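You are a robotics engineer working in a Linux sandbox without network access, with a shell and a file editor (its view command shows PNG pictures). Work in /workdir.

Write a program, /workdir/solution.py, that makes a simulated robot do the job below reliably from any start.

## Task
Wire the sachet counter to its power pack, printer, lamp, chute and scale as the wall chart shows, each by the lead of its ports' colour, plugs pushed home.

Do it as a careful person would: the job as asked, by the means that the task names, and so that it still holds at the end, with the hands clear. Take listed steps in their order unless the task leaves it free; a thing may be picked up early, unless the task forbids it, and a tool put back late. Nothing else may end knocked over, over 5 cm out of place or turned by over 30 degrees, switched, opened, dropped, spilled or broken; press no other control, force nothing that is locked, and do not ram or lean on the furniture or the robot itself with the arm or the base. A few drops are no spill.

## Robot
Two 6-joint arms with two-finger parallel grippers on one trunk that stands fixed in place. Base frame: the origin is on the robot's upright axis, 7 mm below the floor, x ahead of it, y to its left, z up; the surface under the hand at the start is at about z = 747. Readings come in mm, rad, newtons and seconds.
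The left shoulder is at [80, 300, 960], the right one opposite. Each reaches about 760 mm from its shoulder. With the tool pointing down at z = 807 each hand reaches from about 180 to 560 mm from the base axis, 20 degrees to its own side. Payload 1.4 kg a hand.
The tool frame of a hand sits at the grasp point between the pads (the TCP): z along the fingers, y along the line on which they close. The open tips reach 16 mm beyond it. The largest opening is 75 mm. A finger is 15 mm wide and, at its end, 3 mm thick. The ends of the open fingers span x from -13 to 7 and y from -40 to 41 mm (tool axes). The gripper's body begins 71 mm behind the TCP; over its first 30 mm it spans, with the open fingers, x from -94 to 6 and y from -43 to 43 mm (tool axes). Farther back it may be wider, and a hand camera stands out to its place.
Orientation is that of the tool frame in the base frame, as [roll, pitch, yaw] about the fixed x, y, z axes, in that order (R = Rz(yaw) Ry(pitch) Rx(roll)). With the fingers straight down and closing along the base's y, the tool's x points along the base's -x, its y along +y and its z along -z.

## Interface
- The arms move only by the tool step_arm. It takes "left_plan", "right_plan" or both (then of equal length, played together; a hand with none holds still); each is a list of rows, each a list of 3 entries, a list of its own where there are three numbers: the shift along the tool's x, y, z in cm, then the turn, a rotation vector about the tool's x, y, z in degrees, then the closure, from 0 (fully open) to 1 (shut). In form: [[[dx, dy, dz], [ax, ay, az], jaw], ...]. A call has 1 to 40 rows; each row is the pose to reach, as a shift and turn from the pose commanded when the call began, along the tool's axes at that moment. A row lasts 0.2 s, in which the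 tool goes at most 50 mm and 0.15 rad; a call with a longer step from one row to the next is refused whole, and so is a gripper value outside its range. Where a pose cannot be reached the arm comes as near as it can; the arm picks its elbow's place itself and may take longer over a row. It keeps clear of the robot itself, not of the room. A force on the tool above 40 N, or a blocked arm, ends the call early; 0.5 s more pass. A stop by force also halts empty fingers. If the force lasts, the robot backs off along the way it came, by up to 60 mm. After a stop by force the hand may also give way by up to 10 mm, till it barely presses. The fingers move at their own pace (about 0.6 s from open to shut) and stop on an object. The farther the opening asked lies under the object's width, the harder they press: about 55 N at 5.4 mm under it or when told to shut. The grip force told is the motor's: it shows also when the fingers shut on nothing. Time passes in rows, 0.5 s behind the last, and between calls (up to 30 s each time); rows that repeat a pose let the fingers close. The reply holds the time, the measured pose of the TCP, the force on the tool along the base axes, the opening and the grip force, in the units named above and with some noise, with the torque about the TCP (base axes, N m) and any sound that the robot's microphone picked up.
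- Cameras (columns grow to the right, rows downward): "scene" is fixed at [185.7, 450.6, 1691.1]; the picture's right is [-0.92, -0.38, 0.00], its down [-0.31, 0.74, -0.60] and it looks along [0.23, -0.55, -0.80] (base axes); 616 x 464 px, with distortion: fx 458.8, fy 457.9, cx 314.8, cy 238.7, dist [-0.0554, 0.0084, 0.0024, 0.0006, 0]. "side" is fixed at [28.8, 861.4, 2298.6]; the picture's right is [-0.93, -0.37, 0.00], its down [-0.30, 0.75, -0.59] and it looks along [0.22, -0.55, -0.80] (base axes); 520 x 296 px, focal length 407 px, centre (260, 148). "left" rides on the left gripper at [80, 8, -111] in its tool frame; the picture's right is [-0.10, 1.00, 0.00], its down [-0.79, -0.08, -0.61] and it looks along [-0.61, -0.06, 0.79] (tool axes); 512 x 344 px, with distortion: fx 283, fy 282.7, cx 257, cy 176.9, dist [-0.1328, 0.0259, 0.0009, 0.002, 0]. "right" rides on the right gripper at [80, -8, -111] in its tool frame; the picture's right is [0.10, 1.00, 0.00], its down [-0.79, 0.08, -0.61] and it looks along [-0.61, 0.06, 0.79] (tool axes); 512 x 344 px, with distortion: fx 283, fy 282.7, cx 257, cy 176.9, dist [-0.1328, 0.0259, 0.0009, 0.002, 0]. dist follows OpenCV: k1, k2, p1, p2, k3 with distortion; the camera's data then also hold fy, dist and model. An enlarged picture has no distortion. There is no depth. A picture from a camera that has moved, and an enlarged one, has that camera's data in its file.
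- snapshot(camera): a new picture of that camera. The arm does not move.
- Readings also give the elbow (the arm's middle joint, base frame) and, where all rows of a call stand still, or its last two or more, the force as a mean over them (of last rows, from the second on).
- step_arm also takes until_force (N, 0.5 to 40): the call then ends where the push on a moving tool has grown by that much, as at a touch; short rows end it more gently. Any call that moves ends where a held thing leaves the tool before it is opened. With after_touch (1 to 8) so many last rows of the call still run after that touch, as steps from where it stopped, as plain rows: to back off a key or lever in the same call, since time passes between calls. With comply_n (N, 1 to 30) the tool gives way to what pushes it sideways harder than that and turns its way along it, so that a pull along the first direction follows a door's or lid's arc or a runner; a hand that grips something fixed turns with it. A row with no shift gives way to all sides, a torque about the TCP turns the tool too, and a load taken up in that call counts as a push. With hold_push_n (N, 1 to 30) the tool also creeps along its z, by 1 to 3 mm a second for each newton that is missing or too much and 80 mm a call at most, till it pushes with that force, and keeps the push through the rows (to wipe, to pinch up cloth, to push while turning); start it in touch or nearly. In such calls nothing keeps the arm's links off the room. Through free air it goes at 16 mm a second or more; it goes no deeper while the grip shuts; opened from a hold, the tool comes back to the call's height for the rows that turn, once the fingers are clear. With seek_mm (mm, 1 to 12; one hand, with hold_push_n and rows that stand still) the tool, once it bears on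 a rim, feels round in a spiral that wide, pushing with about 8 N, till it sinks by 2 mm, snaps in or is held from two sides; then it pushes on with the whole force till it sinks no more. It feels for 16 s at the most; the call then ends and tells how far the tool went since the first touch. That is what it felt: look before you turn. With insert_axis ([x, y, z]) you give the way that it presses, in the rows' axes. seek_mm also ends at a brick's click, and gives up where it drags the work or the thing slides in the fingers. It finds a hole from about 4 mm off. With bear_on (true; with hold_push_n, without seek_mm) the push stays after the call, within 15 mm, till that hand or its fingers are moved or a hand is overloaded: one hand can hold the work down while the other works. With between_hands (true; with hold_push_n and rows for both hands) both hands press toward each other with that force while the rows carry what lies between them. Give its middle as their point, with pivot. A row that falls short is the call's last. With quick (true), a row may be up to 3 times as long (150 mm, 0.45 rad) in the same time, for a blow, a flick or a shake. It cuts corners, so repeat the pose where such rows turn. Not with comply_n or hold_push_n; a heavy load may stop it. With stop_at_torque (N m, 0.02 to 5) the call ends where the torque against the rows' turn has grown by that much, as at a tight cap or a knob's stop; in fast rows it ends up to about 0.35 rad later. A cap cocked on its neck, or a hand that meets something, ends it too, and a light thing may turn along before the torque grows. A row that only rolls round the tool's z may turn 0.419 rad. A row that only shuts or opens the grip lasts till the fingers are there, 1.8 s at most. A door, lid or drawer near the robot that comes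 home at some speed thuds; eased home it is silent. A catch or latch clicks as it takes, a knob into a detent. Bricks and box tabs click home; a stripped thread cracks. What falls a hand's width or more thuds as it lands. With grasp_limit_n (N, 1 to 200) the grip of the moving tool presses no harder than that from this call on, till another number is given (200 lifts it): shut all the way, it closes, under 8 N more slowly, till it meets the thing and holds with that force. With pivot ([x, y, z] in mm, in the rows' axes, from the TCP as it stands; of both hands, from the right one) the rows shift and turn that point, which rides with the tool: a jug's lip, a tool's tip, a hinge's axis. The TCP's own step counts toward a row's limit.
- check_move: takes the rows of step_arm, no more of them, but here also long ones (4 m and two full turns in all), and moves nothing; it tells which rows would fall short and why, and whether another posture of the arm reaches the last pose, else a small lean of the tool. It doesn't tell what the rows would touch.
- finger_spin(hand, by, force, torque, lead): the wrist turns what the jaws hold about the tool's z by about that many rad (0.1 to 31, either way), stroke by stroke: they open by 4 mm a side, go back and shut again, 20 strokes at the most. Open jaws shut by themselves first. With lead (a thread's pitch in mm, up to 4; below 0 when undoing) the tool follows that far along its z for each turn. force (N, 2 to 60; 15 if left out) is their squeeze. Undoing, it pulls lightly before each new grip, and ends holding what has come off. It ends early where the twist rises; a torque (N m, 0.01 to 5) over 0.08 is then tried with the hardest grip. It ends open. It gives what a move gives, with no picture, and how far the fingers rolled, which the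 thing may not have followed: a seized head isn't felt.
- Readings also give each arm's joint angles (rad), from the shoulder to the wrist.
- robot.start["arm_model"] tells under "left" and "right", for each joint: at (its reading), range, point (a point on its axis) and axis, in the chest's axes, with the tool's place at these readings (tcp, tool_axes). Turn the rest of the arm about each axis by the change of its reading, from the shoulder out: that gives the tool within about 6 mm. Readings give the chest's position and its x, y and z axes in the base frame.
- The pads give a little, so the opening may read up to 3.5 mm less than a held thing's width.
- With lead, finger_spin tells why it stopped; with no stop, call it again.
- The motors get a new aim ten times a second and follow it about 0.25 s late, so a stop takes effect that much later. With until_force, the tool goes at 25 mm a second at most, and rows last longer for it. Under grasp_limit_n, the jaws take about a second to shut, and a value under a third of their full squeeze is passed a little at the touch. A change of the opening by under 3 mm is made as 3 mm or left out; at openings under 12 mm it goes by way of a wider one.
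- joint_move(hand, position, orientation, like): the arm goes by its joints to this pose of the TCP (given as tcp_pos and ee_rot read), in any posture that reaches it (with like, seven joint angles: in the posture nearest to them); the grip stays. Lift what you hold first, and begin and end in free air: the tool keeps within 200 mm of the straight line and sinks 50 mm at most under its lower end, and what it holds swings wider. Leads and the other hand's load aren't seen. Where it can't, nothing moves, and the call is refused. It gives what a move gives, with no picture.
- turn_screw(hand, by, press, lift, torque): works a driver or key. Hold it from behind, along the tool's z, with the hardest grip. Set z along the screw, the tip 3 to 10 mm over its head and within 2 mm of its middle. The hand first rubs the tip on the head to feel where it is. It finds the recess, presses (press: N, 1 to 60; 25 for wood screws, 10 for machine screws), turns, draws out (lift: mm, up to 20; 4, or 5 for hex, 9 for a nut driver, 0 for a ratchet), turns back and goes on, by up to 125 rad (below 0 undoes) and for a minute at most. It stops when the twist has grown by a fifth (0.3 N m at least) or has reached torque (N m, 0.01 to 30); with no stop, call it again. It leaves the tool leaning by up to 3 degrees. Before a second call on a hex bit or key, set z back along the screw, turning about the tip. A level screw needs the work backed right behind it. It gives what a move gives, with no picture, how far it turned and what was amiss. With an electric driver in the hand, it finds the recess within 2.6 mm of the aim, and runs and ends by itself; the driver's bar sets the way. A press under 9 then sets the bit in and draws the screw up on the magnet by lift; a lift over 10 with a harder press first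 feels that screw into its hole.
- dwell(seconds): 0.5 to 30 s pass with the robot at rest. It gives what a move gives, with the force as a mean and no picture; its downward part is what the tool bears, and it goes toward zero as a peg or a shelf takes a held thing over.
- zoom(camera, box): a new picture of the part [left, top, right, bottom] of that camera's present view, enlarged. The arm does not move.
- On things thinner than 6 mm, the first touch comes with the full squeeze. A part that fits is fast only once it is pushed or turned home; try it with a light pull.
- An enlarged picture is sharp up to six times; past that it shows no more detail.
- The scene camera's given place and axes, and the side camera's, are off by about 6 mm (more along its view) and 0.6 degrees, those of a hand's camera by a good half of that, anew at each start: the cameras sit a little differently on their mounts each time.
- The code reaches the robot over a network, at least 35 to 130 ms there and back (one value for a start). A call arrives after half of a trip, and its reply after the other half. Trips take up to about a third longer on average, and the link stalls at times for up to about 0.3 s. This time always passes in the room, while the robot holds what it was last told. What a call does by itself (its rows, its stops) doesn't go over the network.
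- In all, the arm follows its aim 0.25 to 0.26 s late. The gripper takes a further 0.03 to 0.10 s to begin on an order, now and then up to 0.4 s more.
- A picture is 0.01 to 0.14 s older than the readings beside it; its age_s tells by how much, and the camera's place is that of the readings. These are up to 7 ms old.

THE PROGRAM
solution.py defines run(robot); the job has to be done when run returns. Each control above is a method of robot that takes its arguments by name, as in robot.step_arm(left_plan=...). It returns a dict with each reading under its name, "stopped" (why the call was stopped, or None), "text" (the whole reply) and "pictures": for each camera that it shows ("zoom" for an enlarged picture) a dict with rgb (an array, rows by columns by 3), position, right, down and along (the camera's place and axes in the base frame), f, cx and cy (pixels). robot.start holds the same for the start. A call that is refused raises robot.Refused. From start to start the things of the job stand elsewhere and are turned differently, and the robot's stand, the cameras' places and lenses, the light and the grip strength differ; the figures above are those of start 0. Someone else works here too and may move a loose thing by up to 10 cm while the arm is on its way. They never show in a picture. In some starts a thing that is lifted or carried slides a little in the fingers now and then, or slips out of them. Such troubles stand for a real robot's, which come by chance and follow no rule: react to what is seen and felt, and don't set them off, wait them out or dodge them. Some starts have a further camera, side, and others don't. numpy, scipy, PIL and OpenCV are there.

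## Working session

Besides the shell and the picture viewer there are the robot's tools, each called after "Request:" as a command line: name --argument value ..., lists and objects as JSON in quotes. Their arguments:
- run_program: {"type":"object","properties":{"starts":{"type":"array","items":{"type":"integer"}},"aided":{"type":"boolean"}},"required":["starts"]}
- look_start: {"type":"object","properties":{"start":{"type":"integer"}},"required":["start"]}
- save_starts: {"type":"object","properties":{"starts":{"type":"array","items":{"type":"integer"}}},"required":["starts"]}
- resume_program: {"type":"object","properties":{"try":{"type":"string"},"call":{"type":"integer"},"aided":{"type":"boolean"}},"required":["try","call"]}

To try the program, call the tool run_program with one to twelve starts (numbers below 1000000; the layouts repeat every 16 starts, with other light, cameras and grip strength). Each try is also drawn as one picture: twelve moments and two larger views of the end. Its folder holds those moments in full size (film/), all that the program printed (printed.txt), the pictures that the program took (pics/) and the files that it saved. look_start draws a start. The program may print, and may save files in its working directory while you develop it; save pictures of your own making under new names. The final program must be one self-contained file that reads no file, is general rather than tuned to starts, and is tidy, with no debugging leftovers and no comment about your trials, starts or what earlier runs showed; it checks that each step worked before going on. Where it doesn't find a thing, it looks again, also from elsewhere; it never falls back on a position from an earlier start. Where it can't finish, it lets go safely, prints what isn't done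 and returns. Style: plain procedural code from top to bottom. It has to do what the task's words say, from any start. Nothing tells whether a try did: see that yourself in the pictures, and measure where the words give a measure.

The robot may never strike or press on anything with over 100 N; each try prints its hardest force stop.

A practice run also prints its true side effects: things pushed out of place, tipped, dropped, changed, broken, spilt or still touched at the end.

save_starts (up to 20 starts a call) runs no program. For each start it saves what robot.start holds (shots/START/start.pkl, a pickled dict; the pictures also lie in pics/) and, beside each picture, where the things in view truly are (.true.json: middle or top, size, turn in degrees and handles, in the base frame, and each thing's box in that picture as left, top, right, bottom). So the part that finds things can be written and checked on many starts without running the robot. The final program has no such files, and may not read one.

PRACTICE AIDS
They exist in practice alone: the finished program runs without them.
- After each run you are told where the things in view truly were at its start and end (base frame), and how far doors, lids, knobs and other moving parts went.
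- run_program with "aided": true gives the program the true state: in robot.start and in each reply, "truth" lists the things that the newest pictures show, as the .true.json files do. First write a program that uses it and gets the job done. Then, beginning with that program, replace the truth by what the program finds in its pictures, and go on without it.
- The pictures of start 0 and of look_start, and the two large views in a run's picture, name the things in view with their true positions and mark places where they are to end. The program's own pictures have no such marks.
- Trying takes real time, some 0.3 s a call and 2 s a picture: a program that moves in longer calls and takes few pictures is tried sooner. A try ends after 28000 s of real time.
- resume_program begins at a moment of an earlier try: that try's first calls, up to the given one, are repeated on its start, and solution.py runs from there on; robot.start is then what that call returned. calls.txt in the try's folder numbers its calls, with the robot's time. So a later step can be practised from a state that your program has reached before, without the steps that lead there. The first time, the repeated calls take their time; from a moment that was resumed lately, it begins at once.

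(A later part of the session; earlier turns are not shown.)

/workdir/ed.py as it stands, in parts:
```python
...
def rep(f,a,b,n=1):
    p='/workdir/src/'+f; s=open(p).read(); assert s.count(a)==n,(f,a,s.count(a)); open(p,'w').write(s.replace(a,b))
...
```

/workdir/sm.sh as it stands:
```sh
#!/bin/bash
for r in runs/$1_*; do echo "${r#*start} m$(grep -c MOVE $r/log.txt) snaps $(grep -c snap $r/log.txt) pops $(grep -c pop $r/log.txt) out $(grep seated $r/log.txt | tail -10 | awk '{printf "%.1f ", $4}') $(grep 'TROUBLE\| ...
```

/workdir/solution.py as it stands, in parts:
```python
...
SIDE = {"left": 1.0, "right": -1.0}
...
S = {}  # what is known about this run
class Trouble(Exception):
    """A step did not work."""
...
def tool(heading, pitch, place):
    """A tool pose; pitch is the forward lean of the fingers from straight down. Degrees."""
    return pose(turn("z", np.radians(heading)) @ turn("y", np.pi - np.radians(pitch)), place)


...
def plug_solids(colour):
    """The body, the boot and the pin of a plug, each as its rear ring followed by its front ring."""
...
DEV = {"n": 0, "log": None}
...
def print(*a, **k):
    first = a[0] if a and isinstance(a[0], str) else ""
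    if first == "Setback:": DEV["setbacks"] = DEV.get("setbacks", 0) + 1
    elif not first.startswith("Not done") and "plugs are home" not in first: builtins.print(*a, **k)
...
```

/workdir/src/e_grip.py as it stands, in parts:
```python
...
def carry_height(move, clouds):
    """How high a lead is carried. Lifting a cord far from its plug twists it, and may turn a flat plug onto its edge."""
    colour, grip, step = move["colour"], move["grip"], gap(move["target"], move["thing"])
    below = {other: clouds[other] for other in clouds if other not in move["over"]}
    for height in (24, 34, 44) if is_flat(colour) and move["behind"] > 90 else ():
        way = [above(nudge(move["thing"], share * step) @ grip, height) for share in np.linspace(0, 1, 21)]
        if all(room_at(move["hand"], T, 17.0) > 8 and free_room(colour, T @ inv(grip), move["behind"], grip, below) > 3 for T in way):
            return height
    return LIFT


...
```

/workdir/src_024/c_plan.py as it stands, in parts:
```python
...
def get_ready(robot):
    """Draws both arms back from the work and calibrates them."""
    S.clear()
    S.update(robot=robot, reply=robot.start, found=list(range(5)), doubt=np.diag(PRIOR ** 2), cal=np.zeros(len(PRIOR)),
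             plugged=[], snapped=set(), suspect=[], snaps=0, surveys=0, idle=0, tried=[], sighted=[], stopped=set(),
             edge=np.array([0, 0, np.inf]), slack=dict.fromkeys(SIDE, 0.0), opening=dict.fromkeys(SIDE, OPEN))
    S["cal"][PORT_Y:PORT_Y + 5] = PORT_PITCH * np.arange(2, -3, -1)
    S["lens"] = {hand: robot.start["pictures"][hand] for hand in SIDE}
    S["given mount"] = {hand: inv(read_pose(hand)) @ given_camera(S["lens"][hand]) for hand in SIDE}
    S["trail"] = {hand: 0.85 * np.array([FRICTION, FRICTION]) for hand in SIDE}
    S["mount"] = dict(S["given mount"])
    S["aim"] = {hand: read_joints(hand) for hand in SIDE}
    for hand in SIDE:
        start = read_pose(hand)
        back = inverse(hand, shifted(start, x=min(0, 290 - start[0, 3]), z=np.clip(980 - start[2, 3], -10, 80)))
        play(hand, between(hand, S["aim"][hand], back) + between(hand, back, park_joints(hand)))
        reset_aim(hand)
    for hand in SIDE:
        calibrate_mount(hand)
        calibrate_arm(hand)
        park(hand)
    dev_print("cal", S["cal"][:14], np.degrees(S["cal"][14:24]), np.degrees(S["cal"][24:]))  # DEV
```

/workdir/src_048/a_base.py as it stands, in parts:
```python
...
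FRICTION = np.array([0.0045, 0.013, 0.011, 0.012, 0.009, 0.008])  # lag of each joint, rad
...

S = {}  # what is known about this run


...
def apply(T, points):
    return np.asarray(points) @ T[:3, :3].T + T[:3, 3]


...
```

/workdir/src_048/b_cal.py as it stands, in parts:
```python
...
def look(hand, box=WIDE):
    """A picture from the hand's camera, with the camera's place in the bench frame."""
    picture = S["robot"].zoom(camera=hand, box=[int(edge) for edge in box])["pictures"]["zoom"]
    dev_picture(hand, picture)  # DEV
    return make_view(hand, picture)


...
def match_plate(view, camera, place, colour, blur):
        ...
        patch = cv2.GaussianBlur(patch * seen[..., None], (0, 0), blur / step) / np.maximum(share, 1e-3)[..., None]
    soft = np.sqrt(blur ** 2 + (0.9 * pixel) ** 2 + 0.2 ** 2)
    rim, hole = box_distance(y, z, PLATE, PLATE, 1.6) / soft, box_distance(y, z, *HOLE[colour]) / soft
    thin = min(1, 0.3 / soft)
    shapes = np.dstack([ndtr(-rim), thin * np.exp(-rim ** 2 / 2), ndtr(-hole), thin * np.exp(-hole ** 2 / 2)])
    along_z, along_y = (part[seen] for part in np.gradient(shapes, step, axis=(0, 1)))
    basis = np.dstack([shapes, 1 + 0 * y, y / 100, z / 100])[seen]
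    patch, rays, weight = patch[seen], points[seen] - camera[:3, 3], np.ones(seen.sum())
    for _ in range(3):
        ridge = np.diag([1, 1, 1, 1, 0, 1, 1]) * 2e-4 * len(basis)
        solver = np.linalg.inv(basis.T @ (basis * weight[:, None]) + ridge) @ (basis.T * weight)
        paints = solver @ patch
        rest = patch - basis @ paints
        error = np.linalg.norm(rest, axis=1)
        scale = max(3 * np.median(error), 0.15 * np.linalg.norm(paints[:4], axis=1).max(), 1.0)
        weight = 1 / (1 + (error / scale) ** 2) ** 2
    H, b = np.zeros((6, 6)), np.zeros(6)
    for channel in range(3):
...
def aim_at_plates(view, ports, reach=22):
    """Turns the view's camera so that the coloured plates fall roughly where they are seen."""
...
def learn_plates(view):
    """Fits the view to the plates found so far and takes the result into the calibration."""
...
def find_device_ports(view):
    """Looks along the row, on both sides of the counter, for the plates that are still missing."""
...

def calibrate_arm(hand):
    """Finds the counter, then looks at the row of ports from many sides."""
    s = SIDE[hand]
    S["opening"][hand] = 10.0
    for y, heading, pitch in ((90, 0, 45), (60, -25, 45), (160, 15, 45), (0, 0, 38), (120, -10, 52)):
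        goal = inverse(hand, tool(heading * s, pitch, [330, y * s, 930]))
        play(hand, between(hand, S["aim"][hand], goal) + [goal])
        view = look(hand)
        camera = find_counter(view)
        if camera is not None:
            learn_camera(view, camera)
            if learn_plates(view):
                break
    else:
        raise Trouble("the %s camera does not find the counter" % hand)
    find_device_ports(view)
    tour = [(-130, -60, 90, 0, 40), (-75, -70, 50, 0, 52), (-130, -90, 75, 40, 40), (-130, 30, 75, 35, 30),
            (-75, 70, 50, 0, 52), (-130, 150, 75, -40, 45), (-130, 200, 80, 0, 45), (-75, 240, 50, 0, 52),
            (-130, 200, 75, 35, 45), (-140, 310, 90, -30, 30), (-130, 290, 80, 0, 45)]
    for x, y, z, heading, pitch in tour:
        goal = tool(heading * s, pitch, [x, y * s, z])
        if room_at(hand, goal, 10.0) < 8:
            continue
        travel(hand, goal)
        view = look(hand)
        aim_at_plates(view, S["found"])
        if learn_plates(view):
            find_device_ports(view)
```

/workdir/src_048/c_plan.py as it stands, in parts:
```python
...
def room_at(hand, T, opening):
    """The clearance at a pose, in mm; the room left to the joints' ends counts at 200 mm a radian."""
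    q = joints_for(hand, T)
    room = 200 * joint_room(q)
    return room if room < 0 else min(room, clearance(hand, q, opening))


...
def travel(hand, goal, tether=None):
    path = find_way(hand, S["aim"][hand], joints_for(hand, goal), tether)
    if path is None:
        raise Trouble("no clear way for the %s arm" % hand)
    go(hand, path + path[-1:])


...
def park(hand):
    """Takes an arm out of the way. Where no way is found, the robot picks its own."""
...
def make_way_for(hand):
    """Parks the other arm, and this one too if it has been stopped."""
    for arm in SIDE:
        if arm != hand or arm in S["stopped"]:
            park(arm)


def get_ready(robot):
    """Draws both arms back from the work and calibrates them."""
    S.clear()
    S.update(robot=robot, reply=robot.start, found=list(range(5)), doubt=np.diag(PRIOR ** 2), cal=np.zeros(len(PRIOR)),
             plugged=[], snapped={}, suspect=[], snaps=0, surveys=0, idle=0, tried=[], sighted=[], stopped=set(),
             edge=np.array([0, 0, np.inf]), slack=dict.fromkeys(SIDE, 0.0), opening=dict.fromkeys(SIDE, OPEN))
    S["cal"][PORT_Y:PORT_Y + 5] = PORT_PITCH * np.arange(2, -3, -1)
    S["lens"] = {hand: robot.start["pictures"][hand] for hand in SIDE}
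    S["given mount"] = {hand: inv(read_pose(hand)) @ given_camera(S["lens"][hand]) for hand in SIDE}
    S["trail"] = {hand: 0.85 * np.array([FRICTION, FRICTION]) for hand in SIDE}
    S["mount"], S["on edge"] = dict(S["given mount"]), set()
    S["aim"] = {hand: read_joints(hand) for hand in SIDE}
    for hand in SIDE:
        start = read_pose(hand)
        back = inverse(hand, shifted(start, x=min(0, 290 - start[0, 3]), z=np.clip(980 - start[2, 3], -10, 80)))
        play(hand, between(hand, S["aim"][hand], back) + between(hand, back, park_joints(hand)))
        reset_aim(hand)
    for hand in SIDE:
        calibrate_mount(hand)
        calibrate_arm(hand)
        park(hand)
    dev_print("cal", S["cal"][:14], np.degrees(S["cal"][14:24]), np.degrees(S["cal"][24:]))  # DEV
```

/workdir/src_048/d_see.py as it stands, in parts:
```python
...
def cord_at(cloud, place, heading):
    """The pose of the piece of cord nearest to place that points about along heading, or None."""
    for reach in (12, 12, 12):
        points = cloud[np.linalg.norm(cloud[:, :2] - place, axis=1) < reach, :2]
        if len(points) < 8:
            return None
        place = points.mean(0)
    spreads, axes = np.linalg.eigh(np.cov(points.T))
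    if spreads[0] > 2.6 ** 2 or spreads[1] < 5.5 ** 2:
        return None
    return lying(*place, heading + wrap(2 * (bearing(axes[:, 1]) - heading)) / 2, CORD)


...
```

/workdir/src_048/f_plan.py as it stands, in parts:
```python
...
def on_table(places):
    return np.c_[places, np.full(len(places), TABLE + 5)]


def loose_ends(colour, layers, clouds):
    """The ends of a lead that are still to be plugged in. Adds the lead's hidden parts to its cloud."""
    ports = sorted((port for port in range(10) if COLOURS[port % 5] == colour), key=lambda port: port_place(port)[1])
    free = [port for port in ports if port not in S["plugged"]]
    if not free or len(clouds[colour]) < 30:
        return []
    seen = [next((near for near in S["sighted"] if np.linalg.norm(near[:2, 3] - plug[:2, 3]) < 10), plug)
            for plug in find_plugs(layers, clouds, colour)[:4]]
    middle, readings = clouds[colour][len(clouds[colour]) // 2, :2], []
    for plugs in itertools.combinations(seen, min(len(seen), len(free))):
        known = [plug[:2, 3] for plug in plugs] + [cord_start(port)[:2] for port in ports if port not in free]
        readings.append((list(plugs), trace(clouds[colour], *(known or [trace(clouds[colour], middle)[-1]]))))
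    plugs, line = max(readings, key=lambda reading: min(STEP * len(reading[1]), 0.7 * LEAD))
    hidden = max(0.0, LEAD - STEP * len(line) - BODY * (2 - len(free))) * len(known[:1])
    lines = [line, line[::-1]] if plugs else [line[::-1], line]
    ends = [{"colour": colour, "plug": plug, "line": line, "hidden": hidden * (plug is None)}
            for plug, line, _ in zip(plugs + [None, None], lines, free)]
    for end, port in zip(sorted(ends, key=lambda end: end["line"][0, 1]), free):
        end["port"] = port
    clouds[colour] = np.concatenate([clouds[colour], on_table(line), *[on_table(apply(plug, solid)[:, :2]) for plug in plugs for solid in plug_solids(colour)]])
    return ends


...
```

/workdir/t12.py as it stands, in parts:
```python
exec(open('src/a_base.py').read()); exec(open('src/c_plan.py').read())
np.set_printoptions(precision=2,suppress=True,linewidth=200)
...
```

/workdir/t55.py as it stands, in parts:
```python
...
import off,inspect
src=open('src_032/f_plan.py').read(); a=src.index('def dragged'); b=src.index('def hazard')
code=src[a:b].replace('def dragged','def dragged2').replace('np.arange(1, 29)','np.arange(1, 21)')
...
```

```bash
cd /workdir && grep -n '"found"' src/[a-f]_*.py | cut -c1-160; grep -n '"found"' src_v1/*.py src_022/*.py | grep -i "10\|trouble" | cut -c1-200; for r in runs/0{28,31,32,41,48}_*; do grep -c "\] port [a-z]" $r/log.txt; done | sort | uniq -c; grep -h "\] port [a-z]" runs/0{28,31,32,41,48}_*/log.txt | sed 's/^\[[0-9.]*|//; s/\]//' | awk '{print $3, int($1/3)*3}' | sort | uniq -c | awk '{printf "%s@%s:%s ", $2,$3,$1}'; echo; grep -h "\] port [a-z]" runs/0{28,31,32,41,48}_*/log.txt | awk '{print $3, $NF}' | sort -k2n | head -8 | tr '\n' ' '
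```

```text
src/b_cal.py:261:        for port in S["found"]:
src/b_cal.py:288:    for port in sorted(set(range(5, 10)) - set(S["found"])):
src/b_cal.py:306:                S["found"].append(port)
src/b_cal.py:343:        aim_at_plates(view, S["found"])
src/c_plan.py:28:    ports = [port_place(port)[1] for port in S["found"]]
src_v1/b_cal.py:288:    for port in sorted(set(range(5, 10)) - set(S["found"])):
src_022/b_cal.py:288:    for port in sorted(set(range(5, 10)) - set(S["found"])):
     60 5
black@27:8 black@30:22 black@9:30 blue@45:5 blue@48:15 blue@51:17 blue@63:5 blue@66:10 blue@69:8 red@12:48 red@9:12 white@24:7 white@9:53 yellow@12:18 yellow@9:42 
black 0.78 black 0.78 black 0.78 black 0.79 black 0.82 black 0.82 black 0.84 black 0.84 
```

```bash
cd /workdir && python3 - <<'E'
from ed import *
rep('b_cal.py','''    for x, y, z, heading, pitch in tour:
        goal = tool(heading * s, pitch, [x, y * s, z])
        if room_at(hand, goal, 10.0) < 8:
            continue
        travel(hand, goal)
        view = look(hand)
        aim_at_plates(view, S["found"])
        if learn_plates(view):
            find_device_ports(view)
''','''    for stop in tour:
        view_row(hand, *stop)


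def find_missing_ports():
    """Looks again, from other places, for device ports that have not been seen yet."""
    for hand, x, y in itertools.product(SIDE, (-150, -110), (170, 220, 270, 320)):
        if len(S["found"]) < 10:
            make_way_for(hand)
            view_row(hand, x, y, 85, 10, 42)
    if len(S["found"]) < 10:
        raise Trouble("a device's port is nowhere to be seen")
''')
rep('b_cal.py','''def calibrate_arm(hand):''','''def view_row(hand, x, y, z, heading, pitch):
    """Learns from one more view of the row of ports, if the arm has room. y and heading count towards the hand's own side."""
    goal = tool(heading * SIDE[hand], pitch, [x, y * SIDE[hand], z])
    if room_at(hand, goal, 10.0) >= 8:
        travel(hand, goal)
        view = look(hand)
        aim_at_plates(view, S["found"])
        if learn_plates(view):
            find_device_ports(view)


def calibrate_arm(hand):''')
rep('c_plan.py','''        calibrate_arm(hand)
        park(hand)
''','''        calibrate_arm(hand)
        park(hand)
    find_missing_ports()
''')
rep('d_see.py','''    for reach in (12, 12, 12):
        points = cloud[np.linalg.norm(cloud[:, :2] - place, axis=1) < reach, :2]''','''    for _ in range(3):
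        points = cloud[np.linalg.norm(cloud[:, :2] - place, axis=1) < 12, :2]''')
E
cat > final.py <<'E'
import glob,re
s=''.join(open(f).read()+'\n\n' for f in sorted(glob.glob('/workdir/src/[a-f]_*.py')))
s=''.join(l for l in s.splitlines(True) if not l.rstrip().endswith('# DEV'))
s=re.sub(r'\n{4,}','\n\n\n',s).rstrip()+'\n'
assert 'dev_' not in s and 'DEV\n' not in s and 'truth' not in s
open('/workdir/solution.py','w').write(s); print(len(s.splitlines()),'lines; longest',max(map(len,s.splitlines())))
E
python3 final.py; python3 lint.py; awk 'length>140{print NR": "length}' solution.py | tr '\n' ' '; python3 -m pyflakes solution.py 2>&1 | head -3; python3 -m pycodestyle --max-line-length=160 solution.py 2>&1 | head -5; grep -o 'S\["[a-z ]*"\]' solution.py | sort | uniq -c | sort -n | awk '{printf "%s ", $0}' | tr -s ' '
```

```text
1803 lines; longest 160
unused set()
1495: 160 
python3.13: No module named pyflakes
python3.13: No module named pycodestyle
 3 S["edge"] 3 S["handy"] 3 S["idle"] 3 S["lens"] 3 S["mount"] 3 S["sighted"] 3 S["trail"] 4 S["given mount"] 4 S["slack"] 4 S["surveys"] 4 S["suspect"] 6 S["robot"] 6 S["snapped"] 6 S["spots"] 7 S["doubt"] 7 S["found"] 7 S["on edge"] 7 S["tried"] 8 S["snaps"] 9 S["stopped"] 11 S["plugged"] 16 S["opening"] 17 S["reply"] 21 S["aim"] 24 S["cal"] 
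```

```bash
cd /workdir && python3 - <<'E'
from ed import *
rep('f_plan.py','''    clouds[colour] = np.concatenate([clouds[colour], on_table(line), *[on_table(apply(plug, solid)[:, :2]) for plug in plugs for solid in plug_solids(colour)]])
''','''    outlines = [apply(plug, solid)[:, :2] for plug in plugs for solid in plug_solids(colour)]
    clouds[colour] = np.concatenate([clouds[colour], *map(on_table, [line] + outlines)])
''')
rep('a_base.py','''S = {}  # what is known about this run
''','''# What is known about this run:
#   robot, reply            the robot and its last readings
#   cal, doubt, found       the calibration, its covariance, and the ports whose places are known
#   lens, given mount       for each hand, its camera's data and its place as told;  mount: as measured
#   aim, opening, stopped   for each hand, what was last commanded; the hands that did not get there
#   trail, slack            how far the joints trail their aims; where the first one stands in its play
#   plugged, snapped        the ports that hold a plug; those where it was heard to snap, with a tolerance
#   snaps, suspect          the snaps heard in this push; the ports to look at since a plug was heard to come out
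#   on edge, sighted        the ports whose flat plugs stand on edge; the plugs last seen from close by
#   tried, surveys, idle    the moves tried; the count of surveys, and of the last ones that gave no move
#   edge, spots, handy      the table's front edge; places for a plug, and how well each hand gets at them
S = {}
''')
rep('c_plan.py','''    S["trail"] = {hand: 0.85 * np.array([FRICTION, FRICTION]) for hand in SIDE}
    S["mount"], S["on edge"] = dict(S["given mount"]), set()
''','''    S["mount"] = dict(S["given mount"])
    S["on edge"] = set()
    S["trail"] = {hand: 0.85 * np.array([FRICTION, FRICTION]) for hand in SIDE}
''')
rep('a_base.py','as told;  mount','as told; mount')
E
python3 final.py; python3 lint.py; grep -n -i "start [0-9]\|trial\|earlier run\|practice\|debug\|open(" solution.py | head; cp solution.py final_1.py
```

```text
1816 lines; longest 139
unused set()
1105:    trials, plug = 1.3 * random.normal(size=(3000, 6)), guess
1107:        turns = Rotation.from_rotvec(trials[:, :3] * spread[:3]).as_matrix()
1109:        edges = plug_edges(colour, eye)[:, None] @ turns.transpose(0, 2, 1) + (trials[:, 3:] * spread[3:])[:, None]
1116:        order = np.argsort((trials ** 2).sum(1) / 2 - 30 * match)
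1117:        best = trials[order[:40]]
1119:        trials = np.r_[best, np.repeat(best, 25, 0) + random.normal(size=(1000, 40)) @ (best - best.mean(0)) / 10]
```

Request:
run_program --starts '[4000,4001,4002,4003,4004,4005,4006,4007,4008,4009,4010,4011]'

```text
start 4000: the program ran to its end; ended at 1413 s after 1208 calls; force stops 0; side effects: none; picture: runs/049_start4000/film.png
truly, at the start (base frame, mm): black lead middle [291.0, 24.0, 750.0]; black plug middle [366.0, 216.0, 753.0], turned -2.0 degrees; black plug middle [212.0, -173.0, 753.0], turned 161.0 degrees; white lead middle [375.0, 27.0, 749.0]; white plug middle [389.0, 238.0, 753.0], turned 11.0 degrees; white plug middle [320.0, -181.0, 753.0], turned 169.0 degrees; yellow lead middle [230.0, -98.0, 750.0]; yellow plug middle [274.0, 112.0, 753.0], turned 3.0 degrees; yellow plug middle [181.0, -308.0, 753.0], turned 180.0 degrees; red lead middle [397.0, -138.0, 749.0]; red plug middle [445.0, 74.0, 753.0], turned -13.0 degrees; red plug middle [375.0, -354.0, 753.0], turned -180.0 degrees; blue lead middle [286.0, -120.0, 749.0]; blue plug middle [343.0, 85.0, 753.0], turned -8.0 degrees; blue plug middle [281.0, -327.0, 753.0], turned -162.0 degrees; large check weight middle [531.0, 323.0, 779.0], turned -12.0 degrees
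truly, at the end (base frame, mm): black lead middle [392.0, 179.0, 768.0]; black plug middle [504.0, 239.0, 787.0], turned -102.0 degrees; black plug middle [464.0, 45.0, 787.0], turned -102.0 degrees; white lead middle [364.0, 101.0, 765.0]; white plug middle [483.0, 138.0, 787.0], turned -102.0 degrees; white plug middle [454.0, -4.0, 787.0], turned -101.0 degrees; yellow lead middle [321.0, -118.0, 767.0]; yellow plug middle [446.0, -54.0, 787.0], turned -102.0 degrees; yellow plug middle [412.0, -220.0, 787.0], turned -101.0 degrees; red lead middle [317.0, -184.0, 766.0]; red plug middle [436.0, -103.0, 787.0], turned -102.0 degrees; red plug middle [394.0, -306.0, 787.0], turned -102.0 degrees; blue lead middle [307.0, -265.0, 768.0]; blue plug middle [425.0, -152.0, 787.0], turned -101.0 degrees; blue plug middle [370.0, -421.0, 787.0], turned -102.0 degrees; large check weight middle [531.0, 323.0, 779.0], turned -12.0 degrees
Setback: the black plug is not where it was expected
10 of 10 plugs are home.

start 4001: the program ran to its end; ended at 1125 s after 966 calls; force stops 0; side effects: none; picture: runs/049_start4001/film.png
truly, at the start (base frame, mm): black lead middle [346.0, -53.0, 735.0]; black plug middle [353.0, 159.0, 738.0], turned -21.0 degrees; black plug middle [335.0, -267.0, 738.0], turned 167.0 degrees; white lead middle [366.0, -12.0, 737.0]; white plug middle [447.0, 159.0, 738.0], turned -53.0 degrees; white plug middle [399.0, -209.0, 738.0], turned -175.0 degrees; yellow lead middle [226.0, -67.0, 731.0]; yellow plug middle [265.0, 119.0, 738.0], turned -61.0 degrees; yellow plug middle [311.0, -257.0, 738.0], turned -143.0 degrees; red lead middle [455.0, -9.0, 736.0]; red plug middle [497.0, 183.0, 738.0], turned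 -39.0 degrees; red plug middle [525.0, -208.0, 738.0], turned -155.0 degrees; blue lead middle [490.0, -92.0, 735.0]; blue plug middle [508.0, 125.0, 738.0], turned -5.0 degrees; blue plug middle [472.0, -308.0, 738.0], turned 175.0 degrees; large check weight middle [502.0, 449.0, 764.0], turned 4.0 degrees
truly, at the end (base frame, mm): black lead middle [406.0, 196.0, 751.0]; black plug middle [503.0, 306.0, 772.0], turned -86.0 degrees; black plug middle [517.0, 109.0, 772.0], turned -86.0 degrees; white lead middle [408.0, 111.0, 750.0]; white plug middle [510.0, 204.0, 772.0], turned -86.0 degrees; white plug middle [520.0, 59.0, 772.0], turned -85.0 degrees; yellow lead middle [423.0, -93.0, 752.0]; yellow plug middle [527.0, 9.0, 772.0], turned -86.0 degrees; yellow plug middle [539.0, -160.0, 772.0], turned -86.0 degrees; red lead middle [435.0, -163.0, 752.0]; red plug middle [530.0, -41.0, 772.0], turned -86.0 degrees; red plug middle [545.0, -247.0, 772.0], turned -86.0 degrees; blue lead middle [452.0, -235.0, 750.0]; blue plug middle [533.0, -91.0, 771.0], turned -85.0 degrees; blue plug middle [553.0, -365.0, 772.0], turned -86.0 degrees; large check weight middle [506.0, 395.0, 764.0], turned 4.0 degrees
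10 of 10 plugs are home.

start 4002: the program ran to its end; ended at 1546 s after 1348 calls; force stops 1, the hardest at 48 N; side effects: none; picture: runs/049_start4002/film.png
truly, at the start (base frame, mm): black lead middle [414.0, 50.0, 742.0]; black plug middle [360.0, 251.0, 746.0], turned 32.0 degrees; black plug middle [403.0, -163.0, 746.0], turned 171.0 degrees; white lead middle [454.0, -104.0, 742.0]; white plug middle [450.0, 110.0, 746.0], turned -4.0 degrees; white plug middle [468.0, -317.0, 746.0], turned 178.0 degrees; yellow lead middle [198.0, -87.0, 742.0]; yellow plug middle [252.0, 112.0, 746.0], turned -27.0 degrees; yellow plug middle [266.0, -274.0, 746.0], turned -144.0 degrees; red lead middle [468.0, -16.0, 744.0]; red plug middle [483.0, 201.0, 746.0], turned -1.0 degrees; red plug middle [426.0, -229.0, 746.0], turned 162.0 degrees; blue lead middle [358.0, -74.0, 742.0]; blue plug middle [402.0, 131.0, 746.0], turned -6.0 degrees; blue plug middle [397.0, -270.0, 746.0], turned -147.0 degrees; large check weight middle [490.0, 376.0, 771.0], turned -1.0 degrees
truly, at the end (base frame, mm): black lead middle [372.0, 191.0, 759.0]; black plug middle [479.0, 288.0, 779.0], turned -91.0 degrees; black plug middle [475.0, 90.0, 779.0], turned -91.0 degrees; white lead middle [366.0, 109.0, 758.0]; white plug middle [477.0, 185.0, 779.0], turned -91.0 degrees; white plug middle [474.0, 39.0, 779.0], turned -89.0 degrees; yellow lead middle [365.0, -98.0, 758.0]; yellow plug middle [475.0, -10.0, 780.0], turned -90.0 degrees; yellow plug middle [472.0, -180.0, 779.0], turned -91.0 degrees; red lead middle [388.0, -151.0, 757.0]; red plug middle [474.0, -60.0, 779.0], turned -92.0 degrees; red plug middle [470.0, -267.0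, 779.0], turned -91.0 degrees; blue lead middle [383.0, -245.0, 758.0]; blue plug middle [473.0, -110.0, 779.0], turned -91.0 degrees; blue plug middle [467.0, -385.0, 780.0], turned -90.0 degrees; large check weight middle [490.0, 376.0, 771.0], turned -1.0 degrees
Setback: the fingers do not hold the blue lead
Setback: the fingers do not hold the blue lead
Setback: the blue plug does not go in
10 of 10 plugs are home.

start 4003: the program ran to its end; ended at 1261 s after 1098 calls; force stops 0; side effects: none; picture: runs/049_start4003/film.png
truly, at the start (base frame, mm): black lead middle [333.0, 90.0, 744.0]; black plug middle [360.0, 301.0, 746.0], turned -11.0 degrees; black plug middle [369.0, -117.0, 746.0], turned -155.0 degrees; white lead middle [404.0, -65.0, 742.0]; white plug middle [380.0, 145.0, 746.0], turned 21.0 degrees; white plug middle [371.0, -276.0, 746.0], turned 169.0 degrees; yellow lead middle [260.0, -65.0, 742.0]; yellow plug middle [211.0, 146.0, 746.0], turned 10.0 degrees; yellow plug middle [276.0, -278.0, 746.0], turned 171.0 degrees; red lead middle [433.0, 51.0, 742.0]; red plug middle [424.0, 264.0, 746.0], turned -9.0 degrees; red plug middle [472.0, -162.0, 746.0], turned -173.0 degrees; blue lead middle [312.0, -58.0, 742.0]; blue plug middle [299.0, 155.0, 746.0], turned 18.0 degrees; blue plug middle [301.0, -275.0, 746.0], turned 179.0 degrees; large check weight middle [460.0, 400.0, 771.0], turned 2.0 degrees
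truly, at the end (base frame, mm): black lead middle [354.0, 210.0, 759.0]; black plug middle [455.0, 312.0, 779.0], turned -87.0 degrees; black plug middle [463.0, 114.0, 779.0], turned -87.0 degrees; white lead middle [352.0, 131.0, 757.0]; white plug middle [459.0, 209.0, 779.0], turned -88.0 degrees; white plug middle [465.0, 64.0, 779.0], turned -88.0 degrees; yellow lead middle [371.0, -102.0, 760.0]; yellow plug middle [469.0, 14.0, 779.0], turned -87.0 degrees; yellow plug middle [476.0, -156.0, 779.0], turned -87.0 degrees; red lead middle [371.0, -143.0, 757.0]; red plug middle [471.0, -36.0, 779.0], turned -87.0 degrees; red plug middle [480.0, -242.0, 779.0], turned -88.0 degrees; blue lead middle [387.0, -231.0, 762.0]; blue plug middle [473.0, -86.0, 780.0], turned -87.0 degrees; blue plug middle [484.0, -360.0, 779.0], turned -89.0 degrees; large check weight middle [460.0, 400.0, 771.0], turned 2.0 degrees
10 of 10 plugs are home.

start 4004: the program ran to its end; ended at 3003 s after 2642 calls; force stops 0; side effects: none; picture: runs/049_start4004/film.png
truly, at the start (base frame, mm): black lead middle [275.0, 197.0, 739.0]; black plug middle [337.0, 383.0, 743.0], turned -54.0 degrees; black plug middle [296.0, -15.0, 743.0], turned -174.0 degrees; white lead middle [426.0, 105.0, 742.0]; white plug middle [369.0, 289.0, 743.0], turned 48.0 degrees; white plug middle [413.0, -107.0, 743.0], turned -180.0 degrees; yellow lead middle [196.0, -22.0, 738.0]; yellow plug middle [250.0, 186.0, 743.0], turned -8.0 degrees; yellow plug middle [221.0, -216.0, 743.0], turned -129.0 degrees; red lead middle [438.0, 47.0, 740.0]; red plug middle [462.0, 262.0, 743.0], turned -13.0 degrees; red plug middle [455.0, -169.0, 743.0], turned -168.0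 degrees; blue lead middle [447.0, 134.0, 739.0]; blue plug middle [405.0, 347.0, 743.0], turned 13.0 degrees; blue plug middle [462.0, -81.0, 743.0], turned 174.0 degrees; large check weight middle [460.0, 463.0, 769.0], turned 3.0 degrees
truly, at the end (base frame, mm): black lead middle [369.0, 241.0, 756.0]; black plug middle [456.0, 375.0, 776.0], turned -85.0 degrees; black plug middle [468.0, 178.0, 776.0], turned -88.0 degrees; white lead middle [337.0, 163.0, 752.0]; white plug middle [369.0, 222.0, 745.0], turned 103.0 degrees; white plug middle [470.0, 127.0, 776.0], turned -84.0 degrees; yellow lead middle [371.0, -7.0, 756.0]; yellow plug middle [476.0, 78.0, 777.0], turned -87.0 degrees; yellow plug middle [486.0, -92.0, 777.0], turned -86.0 degrees; red lead middle [383.0, -63.0, 755.0]; red plug middle [479.0, 28.0, 777.0], turned -87.0 degrees; red plug middle [492.0, -179.0, 777.0], turned -87.0 degrees; blue lead middle [397.0, -165.0, 757.0]; blue plug middle [482.0, -23.0, 776.0], turned -85.0 degrees; blue plug middle [498.0, -296.0, 777.0], turned -88.0 degrees; large check weight middle [460.0, 463.0, 769.0], turned 3.0 degrees
Setback: the fingers do not hold the white lead
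Setback: the fingers do not hold the white lead
Setback: the fingers do not hold the white lead
Setback: the fingers do not hold the white lead
Setback: the fingers do not hold the white lead
Setback: the fingers do not hold the white lead
Setback: the white lead does not lie as it seemed to
Setback: the fingers do not hold the white lead
Setback: the fingers do not hold the white lead
Not done: the white plug is not seen home in the printer.
9 of 10 plugs are home.

start 4005: the program ran to its end; ended at 1140 s after 953 calls; force stops 0; side effects: none; picture: runs/049_start4005/film.png
truly, at the start (base frame, mm): black lead middle [270.0, 15.0, 746.0]; black plug middle [326.0, 224.0, 748.0], turned -14.0 degrees; white lead middle [397.0, -49.0, 744.0]; white plug middle [421.0, 165.0, 748.0], turned -7.0 degrees; white plug middle [372.0, -263.0, 748.0], turned 173.0 degrees; yellow lead middle [268.0, -96.0, 745.0]; yellow plug middle [279.0, 121.0, 748.0], turned -3.0 degrees; red lead middle [412.0, 37.0, 747.0]; red plug middle [504.0, 226.0, 748.0], turned -28.0 degrees; red plug middle [435.0, -155.0, 749.0], turned -141.0 degrees; blue lead middle [374.0, -92.0, 745.0]; blue plug middle [369.0, 118.0, 748.0], turned 29.0 degrees; large check weight middle [528.0, 357.0, 774.0], turned -6.0 degrees; large check weight middle [533.0, 411.0, 774.0], turned -6.0 degrees; small check weight middle [538.0, 465.0, 765.0], turned -6.0 degrees; small check weight middle [543.0, 518.0, 765.0], turned -6.0 degrees
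truly, at the end (base frame, mm): black lead middle [396.0, 184.0, 762.0]; black plug middle [510.0, 271.0, 782.0], turned -96.0 degrees; black plug middle [491.0, 74.0, 782.0], turned -95.0 degrees; white lead middle [384.0, 106.0, 760.0]; white plug middle [499.0, 168.0, 782.0], turned -96.0 degrees; white plug middle [486.0, 24.0, 782.0], turned -96.0 degrees; yellow lead middle [366.0, -95.0, 762.0]; yellow plug middle [483.0, -26.0, 782.0], turned -96.0 degrees; yellow plug middle [467.0, -195.0, 782.0], turned -95.0 degrees; red lead middle [363.0, -170.0, 760.0]; red plug middle [478.0, -76.0, 782.0], turned -96.0 degrees; red plug middle [458.0, -282.0, 782.0], turned -96.0 degrees; blue lead middle [368.0, -252.0, 764.0]; blue plug middle [473.0, -126.0, 782.0], turned -95.0 degrees; blue plug middle [446.0, -399.0, 782.0], turned -96.0 degrees; large check weight middle [528.0, 357.0, 774.0], turned -6.0 degrees
Setback: the white plug does not go in
10 of 10 plugs are home.

start 4006: the program ran to its end; ended at 1257 s after 1081 calls; force stops 0; side effects: none; picture: runs/049_start4006/film.png
truly, at the start (base frame, mm): black lead middle [436.0, 150.0, 747.0]; black plug middle [407.0, 349.0, 749.0], turned -25.0 degrees; black plug middle [536.0, -37.0, 749.0], turned -146.0 degrees; white lead middle [377.0, 47.0, 748.0]; white plug middle [362.0, 240.0, 749.0], turned 6.0 degrees; white plug middle [485.0, -115.0, 749.0], turned -121.0 degrees; yellow lead middle [280.0, 48.0, 746.0]; yellow plug middle [280.0, 248.0, 749.0], turned -41.0 degrees; yellow plug middle [368.0, -147.0, 749.0], turned -145.0 degrees; red lead middle [479.0, 2.0, 746.0]; red plug middle [361.0, 181.0, 752.0], turned 44.0 degrees; red plug middle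 [543.0, -203.0, 749.0], turned -167.0 degrees; blue lead middle [376.0, 21.0, 745.0]; blue plug middle [333.0, 232.0, 749.0], turned 19.0 degrees; blue plug middle [411.0, -193.0, 749.0], turned -168.0 degrees; large check weight middle [438.0, 487.0, 775.0], turned 13.0 degrees
truly, at the end (base frame, mm): black lead middle [370.0, 280.0, 765.0]; black plug middle [448.0, 399.0, 782.0], turned -77.0 degrees; black plug middle [494.0, 206.0, 783.0], turned -77.0 degrees; white lead middle [387.0, 199.0, 760.0]; white plug middle [472.0, 298.0, 783.0], turned -77.0 degrees; white plug middle [505.0, 156.0, 783.0], turned -74.0 degrees; yellow lead middle [432.0, -1.0, 763.0]; yellow plug middle [520.0, 109.0, 783.0], turned -77.0 degrees; yellow plug middle [559.0, -56.0, 783.0], turned -77.0 degrees; red lead middle [459.0, -78.0, 760.0]; red plug middle [531.0, 61.0, 783.0], turned -77.0 degrees; red plug middle [579.0, -141.0, 783.0], turned -77.0 degrees; blue lead middle [484.0, -140.0, 763.0]; blue plug middle [542.0, 12.0, 783.0], turned -76.0 degrees; blue plug middle [605.0, -256.0, 783.0], turned -78.0 degrees; large check weight middle [438.0, 487.0, 775.0], turned 13.0 degrees
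10 of 10 plugs are home.

start 4007: the program ran to its end; ended at 1264 s after 1032 calls; force stops 0; side effects: none; picture: runs/049_start4007/film.png
truly, at the start (base frame, mm): black lead middle [423.0, 242.0, 753.0]; black plug middle [415.0, 429.0, 755.0], turned 53.0 degrees; black plug middle [317.0, 62.0, 755.0], turned 142.0 degrees; white lead middle [394.0, 228.0, 752.0]; white plug middle [376.0, 422.0, 755.0], turned -21.0 degrees; white plug middle [450.0, 38.0, 755.0], turned -174.0 degrees; yellow lead middle [246.0, 99.0, 751.0]; yellow plug middle [291.0, 270.0, 755.0], turned -64.0 degrees; yellow plug middle [350.0, -77.0, 755.0], turned -126.0 degrees; red lead middle [493.0, 92.0, 751.0]; red plug middle [494.0, 308.0, 755.0], turned -4.0 degrees; red plug middle [548.0, -115.0, 755.0], turned -153.0 degrees; blue lead middle [375.0, 150.0, 751.0]; blue plug middle [289.0, 341.0, 755.0], turned 43.0 degrees; blue plug middle [433.0, -53.0, 755.0], turned -142.0 degrees; large check weight middle [457.0, 573.0, 780.0], turned 9.0 degrees
truly, at the end (base frame, mm): black lead middle [373.0, 374.0, 770.0]; black plug middle [461.0, 485.0, 788.0], turned -80.0 degrees; black plug middle [491.0, 289.0, 788.0], turned -82.0 degrees; white lead middle [378.0, 305.0, 765.0]; white plug middle [476.0, 383.0, 788.0], turned -82.0 degrees; white plug middle [498.0, 240.0, 788.0], turned -81.0 degrees; yellow lead middle [411.0, 93.0, 768.0]; yellow plug middle [508.0, 191.0, 788.0], turned -81.0 degrees; yellow plug middle [534.0, 23.0, 788.0], turned -81.0 degrees; red lead middle [431.0, 11.0, 767.0]; red plug middle [516.0, 141.0, 788.0], turned -81.0 degrees; red plug middle [547.0, -63.0, 788.0], turned -81.0 degrees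; blue lead middle [452.0, -57.0, 773.0]; blue plug middle [523.0, 92.0, 789.0], turned -81.0 degrees; blue plug middle [564.0, -180.0, 788.0], turned -81.0 degrees; large check weight middle [457.0, 573.0, 780.0], turned 9.0 degrees
Setback: the fingers do not hold the white lead
10 of 10 plugs are home.

start 4008: the program ran to its end; ended at 1422 s after 1237 calls; force stops 0; side effects: none; picture: runs/049_start4008/film.png
truly, at the start (base frame, mm): black lead middle [398.0, 79.0, 742.0]; black plug middle [350.0, 282.0, 745.0], turned 43.0 degrees; black plug middle [396.0, -135.0, 745.0], turned 174.0 degrees; white lead middle [383.0, 79.0, 741.0]; white plug middle [396.0, 294.0, 745.0], turned -3.0 degrees; white plug middle [371.0, -136.0, 745.0], turned 177.0 degrees; yellow lead middle [218.0, -87.0, 742.0]; yellow plug middle [269.0, 107.0, 745.0], turned -38.0 degrees; yellow plug middle [289.0, -280.0, 745.0], turned -152.0 degrees; red lead middle [451.0, -81.0, 742.0]; red plug middle [438.0, 136.0, 745.0], turned 0.0 degrees; red plug middle [432.0, -293.0, 745.0], turned 158.0 degrees; blue lead middle [381.0, -59.0, 744.0]; blue plug middle [328.0, 112.0, 746.0], turned 61.0 degrees; blue plug middle [382.0, -265.0, 745.0], turned -162.0 degrees; large check weight middle [420.0, 395.0, 771.0], turned 7.0 degrees
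truly, at the end (base frame, mm): black lead middle [331.0, 213.0, 758.0]; black plug middle [421.0, 307.0, 779.0], turned -83.0 degrees; black plug middle [445.0, 110.0, 779.0], turned -84.0 degrees; white lead middle [339.0, 149.0, 756.0]; white plug middle [434.0, 205.0, 779.0], turned -84.0 degrees; white plug middle [451.0, 60.0, 778.0], turned -82.0 degrees; yellow lead middle [363.0, -89.0, 758.0]; yellow plug middle [460.0, 11.0, 779.0], turned -83.0 degrees; yellow plug middle [480.0, -158.0, 779.0], turned -83.0 degrees; red lead middle [374.0, -150.0, 757.0]; red plug middle [466.0, -38.0, 779.0], turned -83.0 degrees; red plug middle [491.0, -244.0, 779.0], turned -83.0 degrees; blue lead middle [396.0, -235.0, 761.0]; blue plug middle [471.0, -88.0, 779.0], turned -83.0 degrees; blue plug middle [504.0, -361.0, 779.0], turned -83.0 degrees; large check weight middle [420.0, 395.0, 771.0], turned 7.0 degrees
10 of 10 plugs are home.

start 4009: the program ran to its end; ended at 1417 s after 1110 calls; force stops 1, the hardest at 40 N; side effects: none; picture: runs/049_start4009/film.png
truly, at the start (base frame, mm): black lead middle [373.0, 165.0, 738.0]; black plug middle [377.0, 362.0, 742.0], turned 36.0 degrees; black plug middle [297.0, -33.0, 742.0], turned 162.0 degrees; white lead middle [398.0, 125.0, 740.0]; white plug middle [448.0, 331.0, 742.0], turned -12.0 degrees; white plug middle [427.0, -74.0, 742.0], turned -138.0 degrees; yellow lead middle [283.0, 36.0, 738.0]; yellow plug middle [305.0, 247.0, 742.0], turned -8.0 degrees; yellow plug middle [357.0, -152.0, 742.0], turned -134.0 degrees; red lead middle [485.0, 174.0, 739.0]; red plug middle [482.0, 388.0, 742.0], turned 1.0 degrees; red plug middle [429.0, -29.0, 742.0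], turned 152.0 degrees; blue lead middle [489.0, 42.0, 738.0]; blue plug middle [468.0, 258.0, 742.0], turned 6.0 degrees; blue plug middle [510.0, -175.0, 742.0], turned -174.0 degrees; large check weight middle [476.0, 524.0, 768.0], turned 6.0 degrees
truly, at the end (base frame, mm): black lead middle [381.0, 329.0, 757.0]; black plug middle [475.0, 436.0, 775.0], turned -84.0 degrees; black plug middle [495.0, 238.0, 776.0], turned -84.0 degrees; white lead middle [382.0, 257.0, 754.0]; white plug middle [485.0, 333.0, 775.0], turned -85.0 degrees; white plug middle [499.0, 189.0, 775.0], turned -84.0 degrees; yellow lead middle [406.0, 44.0, 754.0]; yellow plug middle [507.0, 139.0, 776.0], turned -83.0 degrees; yellow plug middle [523.0, -30.0, 776.0], turned -84.0 degrees; red lead middle [417.0, -24.0, 754.0]; red plug middle [512.0, 89.0, 776.0], turned -85.0 degrees; red plug middle [532.0, -117.0, 776.0], turned -84.0 degrees; blue lead middle [439.0, -106.0, 754.0]; blue plug middle [516.0, 40.0, 776.0], turned -84.0 degrees; blue plug middle [543.0, -234.0, 776.0], turned -84.0 degrees; large check weight middle [476.0, 524.0, 768.0], turned 6.0 degrees
Setback: the fingers do not hold the yellow lead
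10 of 10 plugs are home.

start 4010: the program ran to its end; ended at 1050 s after 897 calls; force stops 0; side effects: none; picture: runs/049_start4010/film.png
truly, at the start (base frame, mm): black lead middle [276.0, 40.0, 736.0]; black plug middle [308.0, 248.0, 737.0], turned -15.0 degrees; black plug middle [330.0, -157.0, 738.0], turned -142.0 degrees; white lead middle [460.0, 3.0, 734.0]; white plug middle [481.0, 214.0, 737.0], turned 18.0 degrees; white plug middle [459.0, -211.0, 737.0], turned -171.0 degrees; yellow lead middle [269.0, 5.0, 733.0]; yellow plug middle [268.0, 220.0, 737.0], turned -12.0 degrees; yellow plug middle [267.0, -210.0, 737.0], turned 170.0 degrees; red lead middle [440.0, 142.0, 733.0]; red plug middle [413.0, 355.0, 737.0], turned 16.0 degrees; red plug middle [408.0, -70.0, 737.0], turned 161.0 degrees; blue lead middle [358.0, -20.0, 733.0]; blue plug middle [368.0, 197.0, 737.0], turned -3.0 degrees; blue plug middle [348.0, -237.0, 737.0], turned 177.0 degrees
truly, at the end (base frame, mm): black lead middle [401.0, 288.0, 751.0]; black plug middle [511.0, 380.0, 771.0], turned -93.0 degrees; black plug middle [500.0, 182.0, 771.0], turned -93.0 degrees; white lead middle [396.0, 193.0, 748.0]; white plug middle [505.0, 277.0, 771.0], turned -93.0 degrees; white plug middle [496.0, 131.0, 770.0], turned -89.0 degrees; yellow lead middle [383.0, 6.0, 750.0]; yellow plug middle [497.0, 82.0, 771.0], turned -93.0 degrees; yellow plug middle [488.0, -87.0, 771.0], turned -93.0 degrees; red lead middle [384.0, -66.0, 749.0]; red plug middle [494.0, 32.0, 771.0], turned -93.0 degrees; red plug middle [483.0, -174.0, 771.0], turned -93.0 degrees; blue lead middle [391.0, -147.0, 753.0]; blue plug middle [491.0, -18.0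, 771.0], turned -92.0 degrees; blue plug middle [476.0, -292.0, 771.0], turned -93.0 degrees; large check weight middle [525.0, 467.0, 763.0], turned -3.0 degrees
10 of 10 plugs are home.

start 4011: the program crashed; ended at 2469 s after 2048 calls; force stops 0; side effects: none; picture: runs/049_start4011/film.png
truly, at the start (base frame, mm): black lead middle [384.0, 93.0, 746.0]; black plug middle [364.0, 287.0, 749.0], turned -18.0 degrees; black plug middle [351.0, -115.0, 750.0], turned 157.0 degrees; white lead middle [438.0, 28.0, 745.0]; white plug middle [438.0, 221.0, 750.0], turned -29.0 degrees; white plug middle [419.0, -183.0, 749.0], turned 162.0 degrees; yellow lead middle [281.0, -45.0, 745.0]; yellow plug middle [312.0, -260.0, 749.0], turned -170.0 degrees; red lead middle [503.0, -73.0, 745.0]; red plug middle [506.0, 145.0, 749.0], turned -1.0 degrees; red plug middle [501.0, -291.0, 749.0], turned 178.0 degrees; blue lead middle [380.0, -7.0, 746.0]; blue plug middle [408.0, 208.0, 750.0], turned -12.0 degrees; blue plug middle [374.0, -224.0, 749.0], turned -180.0 degrees; large check weight middle [511.0, 410.0, 775.0], turned 2.0 degrees; large check weight middle [510.0, 464.0, 775.0], turned 2.0 degrees
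truly, at the end (base frame, mm): black lead middle [454.0, 160.0, 772.0]; black plug middle [504.0, 321.0, 782.0], turned -85.0 degrees; black plug middle [511.0, 123.0, 782.0], turned -85.0 degrees; white lead middle [432.0, 99.0, 762.0]; white plug middle [508.0, 219.0, 782.0], turned -88.0 degrees; white plug middle [512.0, 73.0, 783.0], turned -84.0 degrees; yellow lead middle [410.0, -65.0, 762.0]; yellow plug middle [517.0, 24.0, 783.0], turned -88.0 degrees; yellow plug middle [523.0, -146.0, 783.0], turned -88.0 degrees; red lead middle [417.0, -131.0, 759.0]; red plug middle [519.0, -26.0, 782.0], turned -89.0 degrees; red plug middle [525.0, -233.0, 782.0], turned -88.0 degrees; blue lead middle [437.0, -144.0, 764.0]; blue plug middle [437.0, 73.0, 755.0], turned 6.0 degrees; blue plug middle [472.0, -340.0, 751.0], turned -107.0 degrees; large check weight middle [511.0, 410.0, 775.0], turned 2.0 degrees
Setback: the blue plug does not go in
Setback: the blue plug does not go in
Setback: the blue plug does not go in
Setback: the blue plug does not go in
Setback: the blue plug does not go in
Setback: the blue plug does not go in
Setback: the blue plug does not go in
Setback: the blue plug does not go in
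Setback: the blue plug does not go in
Traceback (most recent call last):
  File "solution.py", line 1806, in run
    home = wire_up()
  File "solution.py", line 1797, in wire_up
    attempt(do_next_move)
    ~~~~~~~^^^^^^^^^^^^^^
  File "solution.py", line 1782, in attempt
    return step(*arguments)
  File "solution.py", line 1773, in do_next_move
    shift_lead(move, clouds)
    ~~~~~~~~~~^^^^^^^^^^^^^^
  File "solution.py", line 1257, in shift_lead
    hand, colour, grip, height = move["hand"], move["colour"], move["grip"], carry_height(move, clouds)
                                                                             ~~~~~~~~~~~~^^^^^^^^^^^^^^
  File "solution.py", line 1250, in carry_height
    if all(room_at(move["hand"], T, 17.0) > 8 and free_room(colour, T @ inv(grip), move["behind"], grip, below) > 3 for T in way):
       ~~~^^^^^^^^^^^^^^^^^^^^^^^^^^^^^^^^^^^^^^^^^^^^^^^^^^^^^^^^^^^^^^^^^^^^^^^^^^^^^^^^^^^^^^^^^^^^^^^^^^^^^^^^^^^^^^^^^^^^^^^
  File "solution.py", line 1250, in <genexpr>
    if all(room_at(move["hand"], T, 17.0) > 8 and free_room(colour, T @ inv(grip), move["behind"], grip, below) > 3 for T in way):
                                                  ~~~~~~~~~^^^^^^^^^^^^^^^^^^^^^^^^^^^^^^^^^^^^^^^^^^^^^^^^^^^^
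  File "solution.py", line 1165, in free_room
    others = np.concatenate([apart_from(thing, colour, clouds[other]) if other in ("black", "white") and not behind else clouds[other]
ValueError: need at least one array to concatenate
```

```bash
cd /workdir && python3 - <<'E'
from ed import *
rep('e_grip.py','''    below = {other: clouds[other] for other in clouds if other not in move["over"]}
''','''    below = {**clouds, **dict.fromkeys(move["over"], np.zeros((0, 3)))}
''')
E
sed -i 's/\btrials\b/samples/g' src/d_see.py; cat src/[a-f]_*.py src/dev.py > solution.py; python3 lint.py; ls runs/049_start4011 runs/049_start4011/film; python3 - <<'E'
import glob,cv2,numpy as np,os
ims=[]
for r in ('049_start4004','049_start4011'):
    F=sorted(glob.glob(f'runs/{r}/pics/*_zoom.png'),key=lambda f:int(os.path.basename(f).split('_')[0])); print(len(F))
    ims.append(cv2.imread(f'runs/{r}/film.png')); print(ims[-1].shape)
E
head -c 600 runs/049_start4011/calls.txt
```

```text
unused {'time'}
runs/049_start4011:
calls.txt
film
film.png
pics
printed.txt
solution.py

runs/049_start4011/film:
00_0s.png
01_47s.png
02_136s.png
03_216s.png
04_341s.png
05_646s.png
06_798s.png
07_1093s.png
08_1345s.png
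09_1657s.png
10_2261s.png
11_2469s.png
677
(1000, 1280, 3)
445
(1000, 1280, 3)
1 2.8 s step_arm
2 3.7 s joint_move
3 6.5 s step_arm
4 7.4 s joint_move
5 9.2 s step_arm
6 9.3 s zoom
7 10.9 s step_arm
8 11.0 s zoom
9 13.5 s step_arm
10 13.6 s zoom
11 13.9 s check_move
12 16.3 s step_arm
13 16.5 s zoom
14 16.7 s check_move
15 18.4 s step_arm
16 18.5 s zoom
17 18.7 s check_move
18 21.1 s step_arm
19 21.3 s zoom
20 21.4 s check_move
21 23.9 s step_arm
22 24.0 s zoom
23 24.3 s check_move
24 26.7 s step_arm
25 26.8 s zoom
26 27.1 s check_move
27 29.5 s step_arm
28 29.6 s zoom
29 29.9 s check_move
30 31.5 s step_arm
31 31.6 s zoom
32 31.9 s check_move
33 34.3 s step_arm
34 34.4 
```

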